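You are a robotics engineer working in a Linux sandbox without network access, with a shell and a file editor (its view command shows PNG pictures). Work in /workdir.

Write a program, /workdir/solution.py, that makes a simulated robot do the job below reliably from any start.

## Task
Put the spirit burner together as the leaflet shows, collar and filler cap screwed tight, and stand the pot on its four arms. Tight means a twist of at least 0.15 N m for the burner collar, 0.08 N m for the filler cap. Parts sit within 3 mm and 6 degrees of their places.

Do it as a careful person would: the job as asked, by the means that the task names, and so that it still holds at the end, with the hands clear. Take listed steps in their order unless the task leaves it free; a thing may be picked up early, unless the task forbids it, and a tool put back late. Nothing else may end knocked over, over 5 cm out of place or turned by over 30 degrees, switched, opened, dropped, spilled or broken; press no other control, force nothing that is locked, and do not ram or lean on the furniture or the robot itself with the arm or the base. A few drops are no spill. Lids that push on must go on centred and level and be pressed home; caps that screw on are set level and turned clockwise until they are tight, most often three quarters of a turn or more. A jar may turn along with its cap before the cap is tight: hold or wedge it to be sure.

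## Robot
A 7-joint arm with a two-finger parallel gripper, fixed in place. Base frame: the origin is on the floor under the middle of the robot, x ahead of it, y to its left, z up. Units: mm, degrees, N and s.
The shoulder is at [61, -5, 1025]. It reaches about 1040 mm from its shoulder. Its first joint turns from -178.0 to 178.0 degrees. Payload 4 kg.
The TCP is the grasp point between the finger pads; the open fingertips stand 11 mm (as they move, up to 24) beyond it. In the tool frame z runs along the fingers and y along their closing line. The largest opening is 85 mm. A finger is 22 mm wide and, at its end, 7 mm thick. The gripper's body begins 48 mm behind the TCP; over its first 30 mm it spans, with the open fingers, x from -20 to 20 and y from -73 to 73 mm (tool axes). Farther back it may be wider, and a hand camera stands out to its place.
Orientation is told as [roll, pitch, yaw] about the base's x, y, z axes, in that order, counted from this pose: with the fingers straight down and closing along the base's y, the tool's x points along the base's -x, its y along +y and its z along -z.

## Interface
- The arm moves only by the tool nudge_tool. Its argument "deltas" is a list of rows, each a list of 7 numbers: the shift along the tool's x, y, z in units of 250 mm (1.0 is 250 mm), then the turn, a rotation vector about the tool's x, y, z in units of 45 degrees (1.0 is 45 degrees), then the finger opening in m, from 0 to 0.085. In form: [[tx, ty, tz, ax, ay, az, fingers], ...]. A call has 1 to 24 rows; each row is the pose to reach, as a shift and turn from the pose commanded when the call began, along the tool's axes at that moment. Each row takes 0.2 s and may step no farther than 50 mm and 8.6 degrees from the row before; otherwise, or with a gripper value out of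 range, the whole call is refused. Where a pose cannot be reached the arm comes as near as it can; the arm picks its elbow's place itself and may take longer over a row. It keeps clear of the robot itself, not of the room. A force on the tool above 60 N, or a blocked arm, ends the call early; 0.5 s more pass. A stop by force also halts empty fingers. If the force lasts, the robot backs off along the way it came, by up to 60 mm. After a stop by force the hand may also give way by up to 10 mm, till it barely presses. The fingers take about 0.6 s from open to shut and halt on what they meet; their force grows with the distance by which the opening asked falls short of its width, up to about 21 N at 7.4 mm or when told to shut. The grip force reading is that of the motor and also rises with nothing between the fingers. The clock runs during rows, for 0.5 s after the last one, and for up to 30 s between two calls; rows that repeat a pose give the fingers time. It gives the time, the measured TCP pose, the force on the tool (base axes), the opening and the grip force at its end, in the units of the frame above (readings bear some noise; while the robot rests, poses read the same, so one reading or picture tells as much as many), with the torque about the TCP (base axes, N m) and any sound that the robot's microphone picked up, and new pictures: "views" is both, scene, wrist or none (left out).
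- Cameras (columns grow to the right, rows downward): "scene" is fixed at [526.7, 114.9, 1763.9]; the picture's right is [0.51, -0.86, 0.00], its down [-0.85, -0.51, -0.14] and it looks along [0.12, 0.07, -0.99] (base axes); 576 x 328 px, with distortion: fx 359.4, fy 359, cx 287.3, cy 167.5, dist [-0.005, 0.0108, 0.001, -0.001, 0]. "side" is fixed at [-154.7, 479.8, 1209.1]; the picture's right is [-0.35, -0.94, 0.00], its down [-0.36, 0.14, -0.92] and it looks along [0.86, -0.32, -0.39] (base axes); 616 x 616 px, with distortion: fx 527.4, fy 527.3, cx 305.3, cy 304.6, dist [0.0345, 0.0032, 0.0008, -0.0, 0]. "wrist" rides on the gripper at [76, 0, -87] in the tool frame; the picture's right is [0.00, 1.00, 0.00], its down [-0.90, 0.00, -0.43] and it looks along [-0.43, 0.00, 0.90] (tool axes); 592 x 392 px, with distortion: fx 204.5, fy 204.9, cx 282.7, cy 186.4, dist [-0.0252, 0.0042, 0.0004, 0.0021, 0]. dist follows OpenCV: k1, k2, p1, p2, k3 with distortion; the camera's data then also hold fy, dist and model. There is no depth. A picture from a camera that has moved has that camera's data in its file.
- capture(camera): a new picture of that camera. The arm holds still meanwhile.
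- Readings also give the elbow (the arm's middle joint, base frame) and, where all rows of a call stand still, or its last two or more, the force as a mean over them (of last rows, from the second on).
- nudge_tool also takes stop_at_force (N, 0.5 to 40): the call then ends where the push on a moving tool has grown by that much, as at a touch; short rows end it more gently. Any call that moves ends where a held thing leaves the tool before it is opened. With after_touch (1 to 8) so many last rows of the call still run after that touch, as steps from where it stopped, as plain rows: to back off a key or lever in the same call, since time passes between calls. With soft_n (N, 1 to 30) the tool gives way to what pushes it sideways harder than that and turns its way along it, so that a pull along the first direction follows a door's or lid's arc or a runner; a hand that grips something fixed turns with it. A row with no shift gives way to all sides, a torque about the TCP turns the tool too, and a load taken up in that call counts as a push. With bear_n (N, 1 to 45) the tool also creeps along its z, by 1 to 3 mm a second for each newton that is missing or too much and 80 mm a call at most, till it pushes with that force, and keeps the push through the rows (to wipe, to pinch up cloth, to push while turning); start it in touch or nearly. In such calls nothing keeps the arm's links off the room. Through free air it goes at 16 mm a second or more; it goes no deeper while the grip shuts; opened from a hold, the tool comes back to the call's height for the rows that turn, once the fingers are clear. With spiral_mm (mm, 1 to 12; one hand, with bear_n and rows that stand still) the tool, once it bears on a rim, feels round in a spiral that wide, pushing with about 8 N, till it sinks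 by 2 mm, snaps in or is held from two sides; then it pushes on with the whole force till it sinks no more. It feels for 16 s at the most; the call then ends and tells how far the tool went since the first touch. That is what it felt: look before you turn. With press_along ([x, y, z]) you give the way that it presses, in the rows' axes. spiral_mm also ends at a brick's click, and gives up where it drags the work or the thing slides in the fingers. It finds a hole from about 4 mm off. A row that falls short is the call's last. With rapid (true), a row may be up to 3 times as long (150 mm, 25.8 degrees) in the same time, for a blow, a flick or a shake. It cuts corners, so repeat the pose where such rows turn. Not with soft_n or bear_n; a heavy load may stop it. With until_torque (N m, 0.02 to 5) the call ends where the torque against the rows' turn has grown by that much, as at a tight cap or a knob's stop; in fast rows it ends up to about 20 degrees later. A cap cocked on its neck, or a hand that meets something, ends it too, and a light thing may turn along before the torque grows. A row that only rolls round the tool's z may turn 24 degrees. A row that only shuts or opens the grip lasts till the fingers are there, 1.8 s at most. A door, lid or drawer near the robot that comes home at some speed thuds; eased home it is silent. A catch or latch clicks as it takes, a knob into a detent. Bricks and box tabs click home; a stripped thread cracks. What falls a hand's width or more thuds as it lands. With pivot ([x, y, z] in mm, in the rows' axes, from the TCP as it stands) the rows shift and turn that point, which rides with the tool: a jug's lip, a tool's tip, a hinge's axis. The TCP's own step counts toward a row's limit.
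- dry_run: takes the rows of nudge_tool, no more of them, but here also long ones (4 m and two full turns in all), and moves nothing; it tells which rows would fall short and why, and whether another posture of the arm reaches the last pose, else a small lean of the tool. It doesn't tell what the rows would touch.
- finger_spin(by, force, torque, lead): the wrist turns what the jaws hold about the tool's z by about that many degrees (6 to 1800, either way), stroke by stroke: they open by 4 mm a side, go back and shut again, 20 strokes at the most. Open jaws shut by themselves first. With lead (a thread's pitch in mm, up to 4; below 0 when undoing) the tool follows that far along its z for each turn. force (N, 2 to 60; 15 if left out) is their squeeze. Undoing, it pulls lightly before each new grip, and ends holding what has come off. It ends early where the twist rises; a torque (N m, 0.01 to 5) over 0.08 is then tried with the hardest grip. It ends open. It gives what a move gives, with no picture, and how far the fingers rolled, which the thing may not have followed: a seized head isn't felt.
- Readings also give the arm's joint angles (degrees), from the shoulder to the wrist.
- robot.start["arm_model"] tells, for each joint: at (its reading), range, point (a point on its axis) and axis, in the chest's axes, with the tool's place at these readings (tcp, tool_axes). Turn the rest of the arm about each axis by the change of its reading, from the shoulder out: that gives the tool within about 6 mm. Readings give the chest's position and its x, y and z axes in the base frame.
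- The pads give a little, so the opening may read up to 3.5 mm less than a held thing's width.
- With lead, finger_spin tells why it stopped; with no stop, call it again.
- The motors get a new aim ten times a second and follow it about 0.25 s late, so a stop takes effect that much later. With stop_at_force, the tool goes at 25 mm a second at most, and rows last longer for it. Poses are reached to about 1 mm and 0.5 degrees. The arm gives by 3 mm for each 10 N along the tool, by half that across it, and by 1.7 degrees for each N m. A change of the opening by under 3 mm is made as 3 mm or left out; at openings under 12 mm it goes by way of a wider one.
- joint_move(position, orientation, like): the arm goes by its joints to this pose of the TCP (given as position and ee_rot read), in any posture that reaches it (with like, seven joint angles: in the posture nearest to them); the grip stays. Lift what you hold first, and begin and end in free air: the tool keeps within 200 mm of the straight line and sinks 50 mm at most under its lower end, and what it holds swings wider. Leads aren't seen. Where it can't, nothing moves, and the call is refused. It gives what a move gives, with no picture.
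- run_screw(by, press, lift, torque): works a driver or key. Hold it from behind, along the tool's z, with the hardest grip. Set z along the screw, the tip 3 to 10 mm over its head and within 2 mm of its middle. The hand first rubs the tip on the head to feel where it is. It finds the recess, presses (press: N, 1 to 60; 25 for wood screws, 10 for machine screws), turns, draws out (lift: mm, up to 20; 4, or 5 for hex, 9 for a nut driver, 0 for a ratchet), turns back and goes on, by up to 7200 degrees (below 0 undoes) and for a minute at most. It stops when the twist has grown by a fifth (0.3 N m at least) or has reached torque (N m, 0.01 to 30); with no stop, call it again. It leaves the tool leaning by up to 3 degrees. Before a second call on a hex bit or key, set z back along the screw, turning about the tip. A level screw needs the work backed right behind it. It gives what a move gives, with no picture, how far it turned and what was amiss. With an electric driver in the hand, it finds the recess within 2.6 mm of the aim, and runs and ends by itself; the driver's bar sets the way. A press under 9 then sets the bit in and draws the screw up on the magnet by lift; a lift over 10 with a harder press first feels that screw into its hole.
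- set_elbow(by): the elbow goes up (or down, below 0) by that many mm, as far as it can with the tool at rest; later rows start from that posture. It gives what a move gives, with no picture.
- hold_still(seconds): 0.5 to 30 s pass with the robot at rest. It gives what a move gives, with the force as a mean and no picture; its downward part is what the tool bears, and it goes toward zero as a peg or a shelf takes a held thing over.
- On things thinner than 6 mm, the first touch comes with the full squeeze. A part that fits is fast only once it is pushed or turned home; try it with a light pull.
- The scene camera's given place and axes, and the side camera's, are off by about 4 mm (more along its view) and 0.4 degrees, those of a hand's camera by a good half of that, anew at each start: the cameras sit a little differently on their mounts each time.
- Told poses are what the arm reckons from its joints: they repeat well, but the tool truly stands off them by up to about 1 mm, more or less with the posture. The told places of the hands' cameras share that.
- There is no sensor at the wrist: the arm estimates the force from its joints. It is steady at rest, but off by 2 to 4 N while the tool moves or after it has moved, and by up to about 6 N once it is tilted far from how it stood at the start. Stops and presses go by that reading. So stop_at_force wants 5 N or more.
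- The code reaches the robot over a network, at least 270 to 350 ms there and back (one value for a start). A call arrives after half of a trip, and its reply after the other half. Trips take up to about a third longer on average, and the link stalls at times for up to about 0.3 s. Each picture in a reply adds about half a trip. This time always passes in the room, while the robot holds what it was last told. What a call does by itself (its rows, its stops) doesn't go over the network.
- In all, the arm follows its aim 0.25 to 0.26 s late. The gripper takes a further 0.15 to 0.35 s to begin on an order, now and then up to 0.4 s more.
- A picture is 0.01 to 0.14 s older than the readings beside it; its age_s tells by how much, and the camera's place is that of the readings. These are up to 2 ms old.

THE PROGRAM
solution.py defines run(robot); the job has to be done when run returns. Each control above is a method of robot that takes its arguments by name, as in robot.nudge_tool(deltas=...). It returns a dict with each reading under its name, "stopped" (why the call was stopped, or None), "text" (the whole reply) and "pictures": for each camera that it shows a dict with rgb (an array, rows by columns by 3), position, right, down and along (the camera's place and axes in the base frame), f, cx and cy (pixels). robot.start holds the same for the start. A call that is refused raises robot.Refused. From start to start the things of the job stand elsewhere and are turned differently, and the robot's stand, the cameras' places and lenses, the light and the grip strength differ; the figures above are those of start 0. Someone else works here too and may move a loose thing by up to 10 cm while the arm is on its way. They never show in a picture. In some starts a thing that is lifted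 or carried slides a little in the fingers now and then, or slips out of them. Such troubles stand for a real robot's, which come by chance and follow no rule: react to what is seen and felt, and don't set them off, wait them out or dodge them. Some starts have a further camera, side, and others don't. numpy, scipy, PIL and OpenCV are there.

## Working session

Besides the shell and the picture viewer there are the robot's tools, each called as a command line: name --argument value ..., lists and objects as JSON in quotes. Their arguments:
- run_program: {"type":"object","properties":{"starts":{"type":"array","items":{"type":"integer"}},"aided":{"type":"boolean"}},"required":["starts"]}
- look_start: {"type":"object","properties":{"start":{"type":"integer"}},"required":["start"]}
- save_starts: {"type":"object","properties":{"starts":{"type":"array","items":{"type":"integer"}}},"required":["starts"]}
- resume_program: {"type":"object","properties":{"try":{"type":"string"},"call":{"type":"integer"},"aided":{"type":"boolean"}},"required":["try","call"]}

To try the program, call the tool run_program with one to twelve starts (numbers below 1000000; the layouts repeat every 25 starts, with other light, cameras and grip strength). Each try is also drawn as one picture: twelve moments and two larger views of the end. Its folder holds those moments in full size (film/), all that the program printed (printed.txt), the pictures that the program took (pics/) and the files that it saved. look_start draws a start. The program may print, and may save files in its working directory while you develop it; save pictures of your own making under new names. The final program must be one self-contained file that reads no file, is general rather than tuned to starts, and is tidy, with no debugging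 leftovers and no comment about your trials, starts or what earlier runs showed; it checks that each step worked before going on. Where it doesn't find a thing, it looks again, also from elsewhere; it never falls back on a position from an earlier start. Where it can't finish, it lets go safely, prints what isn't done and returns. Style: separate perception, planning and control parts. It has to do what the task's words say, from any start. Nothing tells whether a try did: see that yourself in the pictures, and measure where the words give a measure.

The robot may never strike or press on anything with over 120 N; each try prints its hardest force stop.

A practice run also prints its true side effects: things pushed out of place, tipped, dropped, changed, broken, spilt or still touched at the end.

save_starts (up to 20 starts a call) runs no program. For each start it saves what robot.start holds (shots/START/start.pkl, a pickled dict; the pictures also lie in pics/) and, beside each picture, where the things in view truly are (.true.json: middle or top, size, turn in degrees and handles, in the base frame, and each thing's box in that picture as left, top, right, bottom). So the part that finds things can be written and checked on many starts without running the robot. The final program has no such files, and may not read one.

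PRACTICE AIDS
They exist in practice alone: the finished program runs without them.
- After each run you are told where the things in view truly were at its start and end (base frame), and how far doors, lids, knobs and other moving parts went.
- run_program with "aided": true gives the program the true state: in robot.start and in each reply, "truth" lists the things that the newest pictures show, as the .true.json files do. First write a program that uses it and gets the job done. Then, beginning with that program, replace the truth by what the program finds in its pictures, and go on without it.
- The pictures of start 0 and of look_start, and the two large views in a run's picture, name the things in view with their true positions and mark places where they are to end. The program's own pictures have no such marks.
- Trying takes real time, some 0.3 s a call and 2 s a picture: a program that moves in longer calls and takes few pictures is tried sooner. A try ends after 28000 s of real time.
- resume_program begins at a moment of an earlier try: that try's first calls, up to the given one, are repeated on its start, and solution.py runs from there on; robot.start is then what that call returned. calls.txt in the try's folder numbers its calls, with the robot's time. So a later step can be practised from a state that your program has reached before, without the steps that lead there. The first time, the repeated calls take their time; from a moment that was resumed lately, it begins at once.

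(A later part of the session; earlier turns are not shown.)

```bash
cd /workdir && cat src/5_planning.py
```

```text
# ======================================================================================
# Planning
# ======================================================================================

DOWN = np.diag([1.0, -1, -1])
MOST_ROLL = 162
MOST_LEAN = 60
REGRIP_COST = 4
STROKE = 100
# The board's surroundings are not known. For bands of height over the board: how far beyond its edge the hand may go.
LEEWAY = ((-np.inf, 68, 26), (68, 195, 40), (195, 285, 140))


def pointing_down(heading):
    """The tool's axes with the fingers straight down and the camera's side toward a heading."""
    return turn(Z * heading) @ DOWN


def lean_and_heading(axes):
    lean = turn_between(-Z, axes[:, 2])
    return lean, bearing(turn(-lean) @ axes[:, 0])


def plain_roll(tool):
    """About what the last joint reads at a pose that does not lean."""
    return wrap(lean_and_heading(tool.R)[1] - bearing(tool.p - SHOULDER))


def strain(tool):
    """0 where the arm takes a pose with ease, more near its limits and infinite beyond them."""
    reach = tool.p - WRIST_LENGTH * tool.axis - SHOULDER
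    length, left = norm(reach), unit(np.cross(Z, reach))
    if not 270 < length < 726 or norm(reach[:2]) < 150:
        return np.inf
    dip = np.arccos((length ** 2 + FOREARM ** 2 - UPPER_ARM ** 2) / (2 * length * FOREARM))
    forearm = turn(left * np.degrees(dip)) @ unit(reach)
    hinge = np.cross(forearm, tool.axis)
    hinge *= np.copysign(1, hinge @ left)
    roll = np.degrees(np.arctan2(tool.R[:, 0] @ hinge, tool.R[:, 0] @ np.cross(tool.axis, hinge)))
    roll, bend = max(abs(roll), abs(plain_roll(tool))), angle_between(forearm, tool.axis)
    if roll > MOST_ROLL or bend > 110:
        return np.inf
    swing = angle_between(hinge, left)
    return max(0, roll - 100) / 40 + max(0, length - 705) / 30 + max(0, bend - 95) / 15 + max(0, swing - 45) / 30


def within_reach(tool):
    """The pose leaned outward as little as it takes to reach it."""
    outward = np.cross(unit(at_height(tool.p - SHOULDER, 0)), Z)
    leaned = [tool.turned(outward * lean, tool.p) for lean in range(0, 45, 4)]
    return next((pose for pose in leaned if strain(pose) < 1), tool)


def turning(start, goal):
    """The cost of rolling the wrist from one pose to another."""
    return abs(plain_roll(goal) - plain_roll(start)) / 200


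def passage(start, goals, joint, step=45, swing=8):
    """Poses along straight lines through the goals, turning the way that keeps the last joint in range."""
    poses, roll = [], joint + wrap(plain_roll(start) - joint)
    for goal in goals:
        (lean, heading), (new_lean, new_heading) = lean_and_heading(start.R), lean_and_heading(goal.R)
        change = wrap(new_heading - heading)
        if abs(change) > 20:
            change += 360 * round((plain_roll(goal) - roll - change) / 360)
        count = int(max(norm(goal.p - start.p) / step, np.hypot(change, 1.3 * norm(new_lean - lean)) / swing)) + 1
        for share in np.arange(1, count + 1) / count:
            axes = turn(lean + share * (new_lean - lean)) @ pointing_down(heading + share * change)
            poses.append(Pose(start.p + share * (goal.p - start.p), axes))
        start, roll = goal, roll + change + wrap(plain_roll(goal) - roll - change)
    return poses


def cheapest(options, appraise, patience=400):
    """The best of the options, pairs of a cost and an item. appraise gives an item's further cost and its result.

    Once one will do, only so many more are tried as patience allows.
    """
    least, best = np.inf, None
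    for cost, item in sorted(options, key=lambda option: option[0]):
        patience -= least < np.inf
        if cost >= least or patience < 0:
            break
        further, result = appraise(item)
        if cost + further < least:
            least, best = cost + further, result
    return least, best


@functools.lru_cache(maxsize=None)
def hand_points(opening):
    """Points all over the hand, and how far each has to stay from the ground."""
    solids = (*fingers(opening).solids, *HAND_BODY)
    margins = [0.6] * 2 + [1.5] * 6 + [8] * (len(solids) - 8)
    points = [s.pose.to_outer(np.vstack([s.corners[:10], s.rims[0][::1 + int(np.sqrt(2 * margin))]]))
              for s, margin in zip(solids, margins)]
    return np.vstack(points), np.concatenate([np.full(len(p), margin) for p, margin in zip(points, margins)])


@functools.lru_cache(maxsize=None)
def bites(hold, pitch):
    """Where the hold's centre may lie on the pads, with the tool pitched against its line; each with a cost."""
    line = np.linspace(-0.5, 0.5, 25) * hold.length

    def contact(side, depth, angle):
        back = depth + line * np.cos(np.radians(angle))
        inside = np.min([PAD_HALF_WIDTH - abs(side + line * np.sin(np.radians(angle))), back, PAD_LENGTH - back], axis=0)
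        return np.clip(inside / 4, 0, 1).mean() * (inside.max() > 1.5)

    found = []
    for side, deeper in itertools.product((0, -3, 3, -6, 6, -9, 9), np.arange(-9, 9.1, 1.5)):
        share = contact(side, hold.depth + deeper, pitch) / contact(0, hold.depth, 0)
        if share > 0.15:
            cost = 3 * max(0, 1 - share) + (side / 8) ** 2 + abs(deeper) / 10
            found.append((cost, np.array([side, 0, tip_reach(hold.width) - hold.depth - deeper])))
    return found


def settings(part, axis):
    """The tool's leans that set a part down, given its axis in the tool's frame. Each comes with a cost, which counts
    the further grips that it takes to stand the part up."""
    found = []
    for lean in np.arange(-50, 51, 2.5):
        tilt = angle_between(DOWN @ turn(Y * lean) @ axis, Z)
        steep = abs(lean) / 100 + max(0, abs(lean) - 42) / 8
        if tilt < 0.45 * part.tipping:
            found.append((steep + 4 * tilt / part.tipping, lean))
        elif 80 < tilt < 110:
            found.append((steep + REGRIP_COST + abs(tilt - 92) / 15, lean))
        elif tilt > 170:
            found.append((steep + 2 * REGRIP_COST + (180 - tilt) / 15, lean))
    return sorted(found)[:5]


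@dataclass
class Grip:
    """A part in the hand: its pose in the tool's frame, and whether it can go straight to its seat so."""
    part: Thing
    held: Pose
    width: float
    opening: float
    direct: bool
    first_seen: Pose = None


class Planner:
    """Chooses where to look from, how to grip, where to set down and which way to go."""

    def __init__(self, bench):
        self.bench = bench

    def trespass(self, points):
        beyond, heights = self.bench.beyond(points), points[:, 2] - self.bench.level
        return sum(beyond[(heights > low) & (heights <= high)].max(initial=free) - free for low, high, free in LEEWAY) / 10

    def crowding(self, points, room, without=None):
        """0 where the points have that much room to all things, more as they come closer, infinite at a touch."""
        gaps = np.array([body.gap(points, room) for body in self.bench.bodies(without)])
        return np.inf if gaps.min() < 0.3 else 3 * ((1 - gaps / room) ** 2).sum()

    def hazard(self, tool, opening, room, without=None):
        points, margins = hand_points(round(opening))
        points = tool.to_outer(points)
        if (points[:, 2] - margins < self.bench.ground(points, 1)).any():
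            return np.inf
        return self.crowding(points, room, without)

    def exposure(self, tool, opening, room, without=None):
        """All that speaks against a pose of the hand."""
        return self.trespass(tool.to_outer(hand_points(round(opening))[0])) + self.hazard(tool, opening, room, without)

    def route(self, start, goal, joint, opening, grip=None):
        """Poses from the start to the goal, no higher than it takes to keep clear."""
        def appraise(vias):
            poses, cost = passage(start, vias, joint, 18), 0
            for tool in poses[:-1]:
                points = tool.to_outer(hand_points(round(opening))[0])
                if grip:
                    points = np.vstack([points, (tool @ grip.held).to_outer(grip.part.shape.corners)])
                low = max(0, self.bench.level + 20 - points[:, 2].min()) / 5
                out_of_reach = not 262 < norm(tool.p - WRIST_LENGTH * tool.axis - SHOULDER) < 730
                cost += min(self.crowding(points, 20), 300) + self.trespass(points) + low + 100 * out_of_reach
            return cost / 3, passage(start, vias, joint)

        board, options = self.bench.board.pose, [(0, [goal])]
        inner = np.r_[np.maximum(BOARD_HALF - 100, 0), 0]
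        middle = board.to_outer(np.clip(board.to_inner((start.p + goal.p) / 2), -inner, inner))
        for level in {max(start.p[2], goal.p[2], self.bench.level + rise) for rise in (0, 90, 120, 150, 190, 230)}:
            up, over = (Pose(at_height(end.p, level), end.R) for end in (start, goal))
            turning_round = [Pose(at_height(middle, level), end.R) for end in (start, goal)]
            climb = (2 * level - start.p[2] - goal.p[2]) / 300
            options += [(climb + 0.1, [up, over, goal]), (climb + 1, [up, *turning_round, over, goal])]
        return cheapest(options, appraise)[1]

    def vantage(self, start, point, eyes):
        """The best pose for seeing a point from one of the eyes, which are pairs of a cost and a place."""
        outward = np.cross(unit(at_height(point - SHOULDER, 0)), Z)
        around = point + 15 * np.array([X, -X, Y, -Y, 0 * Z])
        options = []
        for heading, lean in itertools.product(range(0, 360, 30), (0, 15, 30)):
            axes = turn(outward * lean) @ pointing_down(heading)
            extra = lean / 40 + turning(start, Pose(point, axes))
            for cost, eye in eyes:
                x, y, z = (point - eye) @ axes @ CAMERA_MOUNT.R
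                if abs(x) < 0.85 * z and -0.5 * z < y < 0.6 * z:
                    options.append((cost + extra, Pose(eye - axes @ CAMERA_MOUNT.p, axes)))

        def appraise(tool):
            cost = strain(tool)
            if cost < np.inf:
                eye = tool.to_outer(CAMERA_MOUNT.p)
                blockers = [Body(fingers(round(FULL_OPENING)), tool),
                            *[body for body in self.bench.bodies() if body.gap(around, 2) == 2]]
                cost += 3 * np.any([body.hides(eye, around) for body in blockers], axis=0).mean()
                cost += self.exposure(tool, FULL_OPENING, 25)
            return cost, tool

        return cheapest(options, appraise)[1]

    def lookouts(self, start, point, count, height=145):
        """Poses that show a point from near by and from different sides."""
        rays = [turn(Z * side) @ turn(Y * slant) @ Z for slant in (20, 36) for side in range(0, 360, 30)] + [Z]
        chosen, poses = [], []
        for _ in range(count):
            eyes = []
            for ray, rise in itertools.product(rays, (0, 40, 90)):
                apart = min([angle_between(ray, other) for other in chosen] or [20 + angle_between(ray, Z)])
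                eyes.append((max(0, 55 - apart) / 15 + rise / 50, point + ray / ray[2] * (height + rise)))
            tool = self.vantage(poses[-1] if poses else start, point, eyes)
            if tool is not None:
                poses.append(tool)
                chosen.append(unit(tool.to_outer(CAMERA_MOUNT.p) - point))
        return poses

    def stations(self, start, round_number):
        """Poses that between them show the board and its edges from above, other ones in each round."""
        shift, height = ((0, 300), (45, 250), (-45, 340))[round_number % 3]
        row = np.array([-255, -85, 85, 225]) + shift
        poses = []
        for x, y in [(x, -155) for x in row[::-1]] + [(x, 155) for x in row]:
            point = self.bench.board.pose.to_outer((x, y, 0))
            eyes = [(norm(offset) / 40, point + Z * height + offset) for offset in grid(80, 80, 40).reshape(-1, 3)]
            poses.append(self.vantage(poses[-1] if poses else start, point, eyes) or start)
        return poses

    def grip(self, start, part, body):
        """The best grip on a part: one that takes it to its seat, else one that sets it down in a better way."""
        options = []
        for hold in part.holds:
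            hand = hand_points(round(hold.width + 14))[0]
            for closing, pitch in itertools.product(hold.closings, np.arange(-180, 180, 7.5)):
                approach = turn(closing * pitch) @ -hold.line
                lean = angle_between(body.pose.R @ approach, -Z)
                if lean > MOST_LEAN:
                    continue
                axes = np.array([np.cross(closing, approach), closing, approach])
                tool = body.pose @ Pose(hold.centre + approach * (hold.depth - tip_reach(hold.width)), axes.T)
                cost = max(strain(tool), strain(tool.shifted(Z * 100)), strain(tool @ Pose(-Z * 50)))
                cost += lean / 50 + turning(start, tool) + 4 * abs(tool.R[2, 1]) + self.trespass(tool.to_outer(hand))
                standing = body.pose.tilt < 4 and abs(pitch) <= (0 if part.torque else 30)
                if hold.line[2] and (standing or not part.tipping):
                    options.append((cost + abs(pitch) / 30, (hold, pitch, axes, True)))
                for further, _ in settings(part, axes[:, 2])[:1] if part.tipping else ():
                    options.append((cost + REGRIP_COST + further, (hold, pitch, axes, False)))
        return cheapest(options, lambda option: self.appraise_grip(part, body, *option), 60)[1]

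    def appraise_grip(self, part, body, hold, pitch, axes, direct):
        """The cost and the grip for the best place of the part on the pads, with the tool turned as given."""
        def appraise(option):
            place, spare = option
            grip = Grip(part, Pose(place - axes @ hold.centre, axes), hold.width, hold.width + spare, direct)
            tool = body.pose @ grip.held.inverse()
            for opening, back in ((grip.width, 0), (grip.opening, 0), (grip.opening, 12), (grip.opening, 30)):
                points, margins = hand_points(round(opening))
                points = tool.to_outer(points - Z * back)
                if (points[:, 2] - margins < self.bench.ground(points, 1)).any():
                    return np.inf, None
                if opening > grip.width and body.gap(points, 1.5) < 1.5:
                    return np.inf, None
            return max(self.hazard(tool.shifted(tool.axis * -back), grip.opening, 6, part) for back in (0, 15, 35)), grip

        options = [(bite_cost + spare_cost, (place, spare)) for bite_cost, place in bites(hold, pitch)
                   for spare_cost, spare in ((0, 14), (0.6, 8)) if not (direct and place[0] and part.torque)]
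        cost, grip = cheapest(options, appraise, 12)
        if grip and direct:
            seating = self.seating(body.pose @ grip.held.inverse(), grip, 0)[0]
            cost += seating if part.keyed or seating == np.inf else 0
        return cost, grip

    def seating(self, start, grip, patience=72):
        """The cost and the pose, in the tank's frame, of the tool with the part on its seat. For a part that screws
        on, that is where each stroke begins."""
        part, tank = grip.part, self.bench.tank.pose
        tools = [tank @ part.seat @ upright(0 * Z, yaw) @ grip.held.inverse()
                 for yaw in ([0] if part.keyed else range(0, 360, 5 if part.torque else 15))]

        def appraise(tool):
            stroke = np.linspace(0, STROKE, 5) if part.torque else [0]
            poses = [tool.turned(-Z * angle, tool.p) for angle in stroke]
            cost = max(strain(pose.shifted(Z * rise)) for pose in poses for rise in (0, 70))
            if cost < np.inf:
                cost += max(self.exposure(pose, grip.width + 12, 8, part) for pose in poses)
            return cost, tank.inverse() @ tool

        return cheapest([(turning(start, tool) / 2, tool) for tool in tools], appraise, patience)

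    def resting(self, start, grip):
        """The tool's pose for setting a part down on a free spot of the board, as nearly upright as may be."""
        part, bench = grip.part, self.bench
        places = bench.board.pose.to_outer(grid(*(BOARD_HALF - 45), 25).reshape(-1, 3))
        free = np.min([body.shape.distance(body.pose.to_inner(places + Z * 4)) for body in bench.bodies(part)], axis=0)
        costs = norm(places - start.p) / 400 + np.maximum(0, part.shape.radius + 55 - free) / 15
        hand, margins = hand_points(round(grip.width))
        options = []
        for cost, lean in settings(part, grip.held.axis) or [(0, 0)]:
            leaning = Pose(R=DOWN @ turn(Y * lean))
            body = Body(part.shape, leaning @ grip.held)
            foot = body.corners[:, 2].min()
            lowest = min(foot, (leaning.to_outer(hand)[:, 2] - margins).min())
            leaning = leaning.shifted(-at_height(body.pose.to_outer(part.shape.heart), lowest))
            for index, heading in itertools.product(np.argsort(costs)[:30], range(0, 360, 30)):
                tool = upright(places[index], heading) @ leaning
                options.append((cost + (foot - lowest) / 5 + costs[index] + turning(start, tool), (tool, places[index])))

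        def appraise(option):
            tool, place = option
            body = Body(part.shape, tool @ grip.held)
            cost = max(strain(tool), strain(tool.shifted(Z * 70)))
            if cost < np.inf:
                cost += self.exposure(tool.shifted(Z), grip.opening, 20, part) + self.crowding(body.corners, 25, part)
            if cost < np.inf and body.pose.tilt > 60:
                other_side = upright(place, 180) @ Pose(tool.p - place + Z * 10, tool.R)
                other_side = other_side.turned(other_side.axis * 180, other_side.p)
                cost += min(6, self.exposure(other_side, grip.opening, 10, part))
            return cost, tool

        return cheapest(options, appraise)[1]
```

```bash
cd /workdir && cat src/7_control.py src/8_job.py
```

```text
# ======================================================================================
# Control
# ======================================================================================


class Arm:
    """Moves the tool through poses of the base frame and keeps the latest readings."""

    def __init__(self, robot):
        self.robot = robot
        self.mount = Mount()
        self.reading = robot.start
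        self.aim = self.tool
        self.opening = min(FULL_OPENING, self.width)

    @property
    def tool(self):
        angles = Rotation.from_euler("xyz", self.reading["ee_rot"], degrees=True)
        return Pose(self.reading["position"], angles.as_matrix() @ pointing_down(180))

    @property
    def width(self):
        return self.reading["gripper_width"]

    @property
    def force(self):
        return np.array(self.reading.get("mean force") or self.reading["ft_force"])

    @property
    def roll(self):
        return self.reading["joint angles"][6]

    @property
    def stopped(self):
        return self.reading.get("stopped") or ""

    def view(self):
        """The hand camera's picture of where the arm now stands."""
        pictures = self.reading.get("pictures") or {}
        picture = pictures.get("wrist") or self.robot.capture(camera="wrist")["pictures"]["wrist"]
        return View(picture, self.mount, self.tool, self.width)

    def rows(self, poses, openings=None):
        steps = [self.aim.inverse() @ pose for pose in poses]
        return [[*map(float, np.r_[step.p / 250, turn_vector(step.R) / 45, opening / 1000])]
                for step, opening in zip(steps, openings or itertools.repeat(self.opening))]

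    def send(self, poses, look=False, openings=None, **options):
        """Runs through the poses, one a row. Tells whether the tool got to the last one."""
        for first in range(0, len(poses), 24):
            batch = poses[first:first + 24]
            views = "wrist" if look and first + 24 >= len(poses) else "none"
            self.reading = self.robot.nudge_tool(deltas=self.rows(batch, openings), views=views, **options)
            goal, tool = batch[-1], self.tool
            miss, twist = tool.p - goal.p, turn_vector(tool.R @ goal.R.T)
            # The readings scatter about the commanded pose, so a small miss moves the reckoning only a little.
            trust = 1 if self.reading["stopped"] or norm(miss) > 1.5 or norm(twist) > 1 else 0.25
            self.aim = Pose(goal.p + trust * miss, turn(trust * twist) @ goal.R)
            if self.reading["stopped"] or norm(miss) > 5 or norm(twist) > 3:
                return False
        return True

    def move(self, *goals, step=45, look=False, **options):
        poses = passage(self.aim, goals, self.roll, step)
        return self.send(poses + poses[-1:], look, **options)

    def set_opening(self, opening, look=False):
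        self.opening = float(np.clip(opening, 0, FULL_OPENING))
        self.send([self.aim] * 3, look)

    def call(self, name, **arguments):
        self.reading = getattr(self.robot, name)(**arguments)
        self.aim = self.tool


# ======================================================================================
# The job
# ======================================================================================


class Mishap(Exception):
    """A step went wrong in a way that a fresh look and another try may mend."""


class Stuck(Exception):
    """The job cannot be finished."""


class Job:
    """Takes the parts in the leaflet's order: finds each, brings it to its seat and checks that it sits there."""

    def __init__(self, robot):
        self.arm, self.bench = Arm(robot), Bench()
        self.planner = Planner(self.bench)
        self.grip = None
        self.surveys = 0
        self.rejected = collections.defaultdict(list)

    # ---- Getting about and looking

    def travel(self, goal, look=False):
        arm = self.arm
        poses = self.planner.route(arm.aim, goal, arm.roll, arm.opening, self.grip)
        if not arm.send(poses + poses[-1:], look):
            raise Mishap(arm.stopped or "the arm fell short")

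    def look_from(self, poses):
        self.arm.opening = FULL_OPENING
        views = []
        for pose in poses:
            try:
                self.travel(pose, look=True)
            except Mishap:
                if self.arm.stopped:
                    raise
            views.append(self.arm.view())
        return views

    def glance(self, place, heading):
        """A view from high up, for when nothing is yet known of the bench."""
        arm = self.arm
        goal = within_reach(Pose(place, pointing_down(heading)))
        level = max(arm.aim.p[2], place[2])
        arm.move(Pose(at_height(arm.aim.p, level), arm.aim.R), Pose(at_height(place, level), goal.R), goal, look=True)
        return arm.view()

    def arrive(self):
        """Finds the tank and the board, and learns from the tank how the hand's camera sits."""
        arm, pictures = self.arm, self.arm.reading["pictures"]
        arm.opening, level = FULL_OPENING, arm.aim.p[2]
        fixed = [View(pictures[name]) for name in pictures if name != "wrist"]
        sweep = (self.glance(at_height(SHOULDER + direction(side) * reach, level), side)
                 for reach in (450, 620) for side in (0, 40, -40, 80, -80))
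        for view in itertools.chain(fixed, [arm.view()], sweep):
            place = spot_tank(view)
            if place is not None:
                outward = bearing(place - SHOULDER)
                view = self.glance(place + Z * 290 - direction(outward) * 30, outward)
                place = spot_tank(view)
            if place is None:
                continue
            balance(view, place)
            views = [view] + [self.glance(place + Z * 90, outward + side) for side in (0, 90, -90)]
            tank = find_tank(place, views, arm.mount)
            print('tank', tank.pose.p, tank.pose.yaw, edge_support(tank, views), arm.mount.pose.p)  # dev
            if edge_support(tank, views) > 0.55:
                self.bench.tank, self.bench.board = tank, find_board(views, tank)
                return
            arm.mount.pose = CAMERA_MOUNT
        raise Stuck("the tank was not found")

    def survey(self):
        TAG[0] = 'survey'  # dev
        views = self.look_from(self.planner.stations(self.arm.aim, self.surveys))
        self.surveys += 1
        self.follow_tank(nearest_views(views, self.bench.tank.middle), firmly=False)
        take_stock(views, self.bench, self.rejected)
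        dev_stock(self)  # dev

    def follow_tank(self, views, firmly=True):
        """Brings the tank's pose up to date, and tells whether it stood where it was thought to stand."""
        bench, tool = self.bench, self.arm.tool
        others = list(bench.things().values()) + ([Body(self.grip.part.shape, tool @ self.grip.held)] if self.grip else [])
        tank = fit(Body(TANK, bench.tank.pose), views, STANDING, others=others)
        support = edge_support(tank, views, others)
        print('   tank moved', tank.pose.p - bench.tank.pose.p, wrap(tank.pose.yaw - bench.tank.pose.yaw), support)  # dev
        if support > 0.45:
            bench.tank = tank if firmly else bench.tank
            return True
        place, views = bench.tank.pose.p, []
        for side in (-40, 40):
            self.travel(within_reach(Pose(place + Z * 230, pointing_down(bearing(place - SHOULDER) + side))), look=True)
            views.append(self.arm.view())
        places = [found for found in map(spot_tank, views) if found is not None]
        tanks = [find_tank(at_height(found, bench.level), views) for found in places + [place]]
        bench.tank = max(tanks, key=lambda body: edge_support(body, views))
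        if edge_support(bench.tank, views) < 0.35:
            raise Stuck("the tank is no longer to be seen")
        return False

    def locate(self, part):
        """The part as it lies now, seen from near by, and those views."""
        bench = self.bench
        for _ in range(5):
            if part not in bench.loose:
                self.survey()
            if part not in bench.loose:
                continue
            body = bench.loose[part]
            place = body.pose.to_outer(part.shape.heart)
            TAG[0] = 'locate ' + part.name  # dev
            views = self.look_from(self.planner.lookouts(self.arm.aim, place, 3, 135 + part.shape.radius / 2))
            if part in bench.stowed:
                others = bench.bodies(part)
                share, support = 1, edge_support(fit(body, views, STOWED, (4, 3, 2, 2), others), views, others)
            else:
                body, share, support = recognise(part, place, views, bench)
            dev_found(self, part, body, share, support)  # dev
            if support > 0.4 and share + support > 0.8:
                bench.loose[part] = body
                return body, views
            self.rejected[part].append(place)
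            del bench.loose[part]
        raise Stuck(f"the {part.name} was not found")

    # ---- Taking and leaving

    def pick(self, part, body, views):
        arm, bench = self.arm, self.bench
        grip = self.planner.grip(arm.aim, part, body)
        if grip is None:
            raise Mishap("there is no room to grip it")
        print('   grip', grip.direct, grip.held.p, grip.held.tilt, grip.width, grip.opening)  # dev
        TAG[0] = 'pick ' + part.name  # dev
        reach_in = tip_reach(grip.opening) - grip.held.to_outer(part.shape.solids[0].corners)[:, 2].min()
        arm.opening = grip.opening
        self.travel(body.pose @ grip.held.inverse() @ Pose(-Z * (reach_in + 22)), look=True)
        others, last = [bench.board, *bench.bodies(part)], [arm.view()]
        still = fit(Body(part.shape, body.pose), last, (2, 2, FIXED, FIXED, FIXED, FIXED), (3, 2), others)
        print('   still', still.pose.p - body.pose.p, edge_support(still, last, others))  # dev
        if edge_support(still, last, others) < 0.25:
            raise Mishap("it is no longer there")
        fit(body, views + last, (2, 2, FIXED, FIXED, FIXED, FIXED), (2, 2), others)
        tool = body.pose @ grip.held.inverse()
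        if not arm.move(tool, step=5, stop_at_force=8):
            if norm(arm.aim.p - tool.p) > 3:
                raise Mishap("the fingers met something")
            arm.move(arm.aim @ Pose(-Z * 0.7))
        grip.held = grip.held.shifted(arm.tool.to_inner(tool.p) * (1, 0, 1))
        arm.set_opening(0, look=True)
        if abs(arm.width - grip.width + 0.5) > min(3.5, 0.7 * grip.width):
            raise Mishap("the fingers did not close on it")
        grip.width, grip.first_seen = arm.width, in_hand(grip, arm.view())[0]
        self.grip = grip
        del bench.loose[part]
        bench.stowed.discard(part)
        TAG[0] = 'lift ' + part.name  # dev
        if not arm.move(arm.aim.shifted(Z * 40), step=10, look=True):
            raise Mishap(arm.stopped or "it could not be lifted")
        self.check_grip()

    def check_grip(self):
        """Looks whether the part still lies in the fingers as it did, and takes note if it has slid."""
        arm, grip = self.arm, self.grip
        if arm.width < grip.width - min(3, grip.width / 2):
            raise Mishap("it slipped out of the fingers")
        seen, support = in_hand(grip, arm.view())
        slide = seen @ grip.first_seen.inverse()
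        print('   in hand', seen.p - grip.first_seen.p, turn_vector(slide.R), support, 'ref', grip.first_seen.p - grip.held.p)  # dev
        dev_hand(self)  # dev

    def let_go(self):
        """Opens the fingers and draws them off what they held. Gives its pose."""
        arm, grip = self.arm, self.grip
        pose = arm.tool @ grip.held
        arm.set_opening(max(arm.width, grip.width + 10))
        self.grip = None
        reach_in = tip_reach(grip.width) - grip.held.to_outer(grip.part.shape.solids[0].corners)[:, 2].min()
        arm.move(arm.aim @ Pose(-Z * (reach_in + 25)), step=10)
        return pose

    def set_down(self):
        """Puts the part in the hand on a free spot of the board."""
        arm, part = self.arm, self.grip.part
        tool = self.planner.resting(arm.aim, self.grip)
        if tool is None:
            raise Stuck(f"there is no room to set the {part.name} down")
        TAG[0] = 'rest ' + part.name  # dev
        self.travel(tool.shifted(Z * 30), look=True)
        self.check_grip()
        arm.move(tool.shifted(Z * 6), step=5, stop_at_force=8)
        if not arm.stopped:
            arm.move(tool.shifted(-Z * 0.3), step=1.2, stop_at_force=7)
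        self.bench.loose[part] = Body(part.shape, self.let_go())

    def recover(self, part):
        """After a mishap: gets the hand clear, and what it holds onto the board."""
        arm = self.arm
        if self.grip and arm.width < self.grip.width - min(3, self.grip.width / 2):
            self.grip = None
        elif not self.grip and arm.opening == 0:
            arm.set_opening(arm.width + 14)
        rise = self.bench.level + 130 - arm.aim.p[2]
        if rise > 0:
            arm.move(arm.aim.shifted(Z * rise if self.grip else arm.aim.axis * -min(rise, 60)), step=10)
        if self.grip:
            self.set_down()

    # ---- Putting together

    def insert(self):
        """Lowers the part in the hand onto its seat, feeling for the way in if it stands on a rim."""
        arm, bench, grip = self.arm, self.bench, self.grip
        part = grip.part
        seat = self.planner.seating(arm.aim, grip)[1]
        if seat is None:
            raise Mishap("its seat cannot be reached so")
        seat = seat @ grip.held
        depth = seat.p[2] + THREAD_DEPTH * bool(part.torque)

        def tool_at(height):
            return bench.tank.pose @ Pose(at_height(seat.p, height), seat.R) @ grip.held.inverse()

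        def height():
            return bench.tank.pose.to_inner((arm.tool @ grip.held).p)[2]

        TAG[0] = 'insert ' + part.name  # dev
        for _ in range(3):
            self.travel(tool_at(part.entry + 14), look=True)
            self.check_grip()
            if self.follow_tank([arm.view()]):
                break
        arm.move(tool_at(part.entry + 4), step=10)
        arm.move(tool_at(depth - 2.5), step=1.5, stop_at_force=7)
        print('   down at', bench.tank.pose.to_inner((arm.tool @ grip.held).p), depth)  # dev
        if height() > depth + 2.5:
            arm.send([arm.aim] * 3, bear_n=10, spiral_mm=4, press_along=[*map(float, -Z @ arm.aim.R)])
            print('   spiral', bench.tank.pose.to_inner((arm.tool @ grip.held).p))  # dev
            arm.aim = arm.tool
        if height() > depth + 2.5:
            raise Mishap("it did not go down on its seat")

    def screw(self):
        """Turns the part in the hand till it is tight, stroke by stroke."""
        arm, bench, part = self.arm, self.bench, self.grip.part
        start = bench.tank.pose.inverse() @ arm.aim
        TAG[0] = 'screw ' + part.name  # dev
        for stroke in range(1, 20):
            arm.call("finger_spin", by=STROKE, lead=THREAD_LEAD, torque=part.torque)
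            arm.opening = arm.width
            if "twist" in arm.stopped:
                return
            sunk = min(THREAD_DEPTH, THREAD_LEAD * stroke * STROKE / 360)
            arm.move((bench.tank.pose @ start).shifted(-Z * sunk))
        raise Stuck(f"the {part.name} does not get tight")

    def sits(self, part, pose):
        """Looks whether a part that was left at a pose sits on its seat, and takes note either way."""
        bench = self.bench
        body = Body(part.shape, bench.tank.pose @ part.seat)
        bench.loose[part] = body
        TAG[0] = 'check ' + part.name  # dev
        views = self.look_from(self.planner.lookouts(self.arm.aim, body.middle, 2, 135 + part.shape.radius / 2))
        del bench.loose[part]
        self.follow_tank(views)
        others = bench.bodies()
        body.pose = bench.tank.pose @ part.seat
        fit(body, views, (4, 4, 6, 3, 3, 3 if part.keyed else FIXED), others=others)
        miss = (bench.tank.pose @ part.seat).inverse() @ body.pose
        print('   SITS', part.name, miss.p, turn_vector(miss.R), edge_support(body, views, others))  # dev
        bench.seated[part] = part.seat
        return True

    def install(self, part):
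        for _ in range(9):
            try:
                self.pick(part, *self.locate(part))
                if not self.grip.direct:
                    self.set_down()
                    continue
                self.insert()
                if part.torque:
                    self.screw()
                if self.sits(part, self.let_go()):
                    return
            except Mishap as mishap:
                print(f"{part.name}: {mishap}")
                self.recover(part)
        raise Stuck(f"the {part.name} could not be put in its place")

    def stand_clear(self):
        arm = self.arm
        arm.move(within_reach(Pose(arm.aim.p + Z * 100, arm.aim.R)), step=20)


def run(robot):
    job = Job(robot)
    try:
        job.arrive()
        for part in PARTS:
            print('=====', part.name)  # dev
            job.install(part)
        print("The burner is together and the pot stands on it.")
    except (Stuck, Mishap) as reason:
        print(f"Stopped: {reason}. Not done:", ", ".join(part.name for part in PARTS if part not in job.bench.seated))
    job.stand_clear()
```

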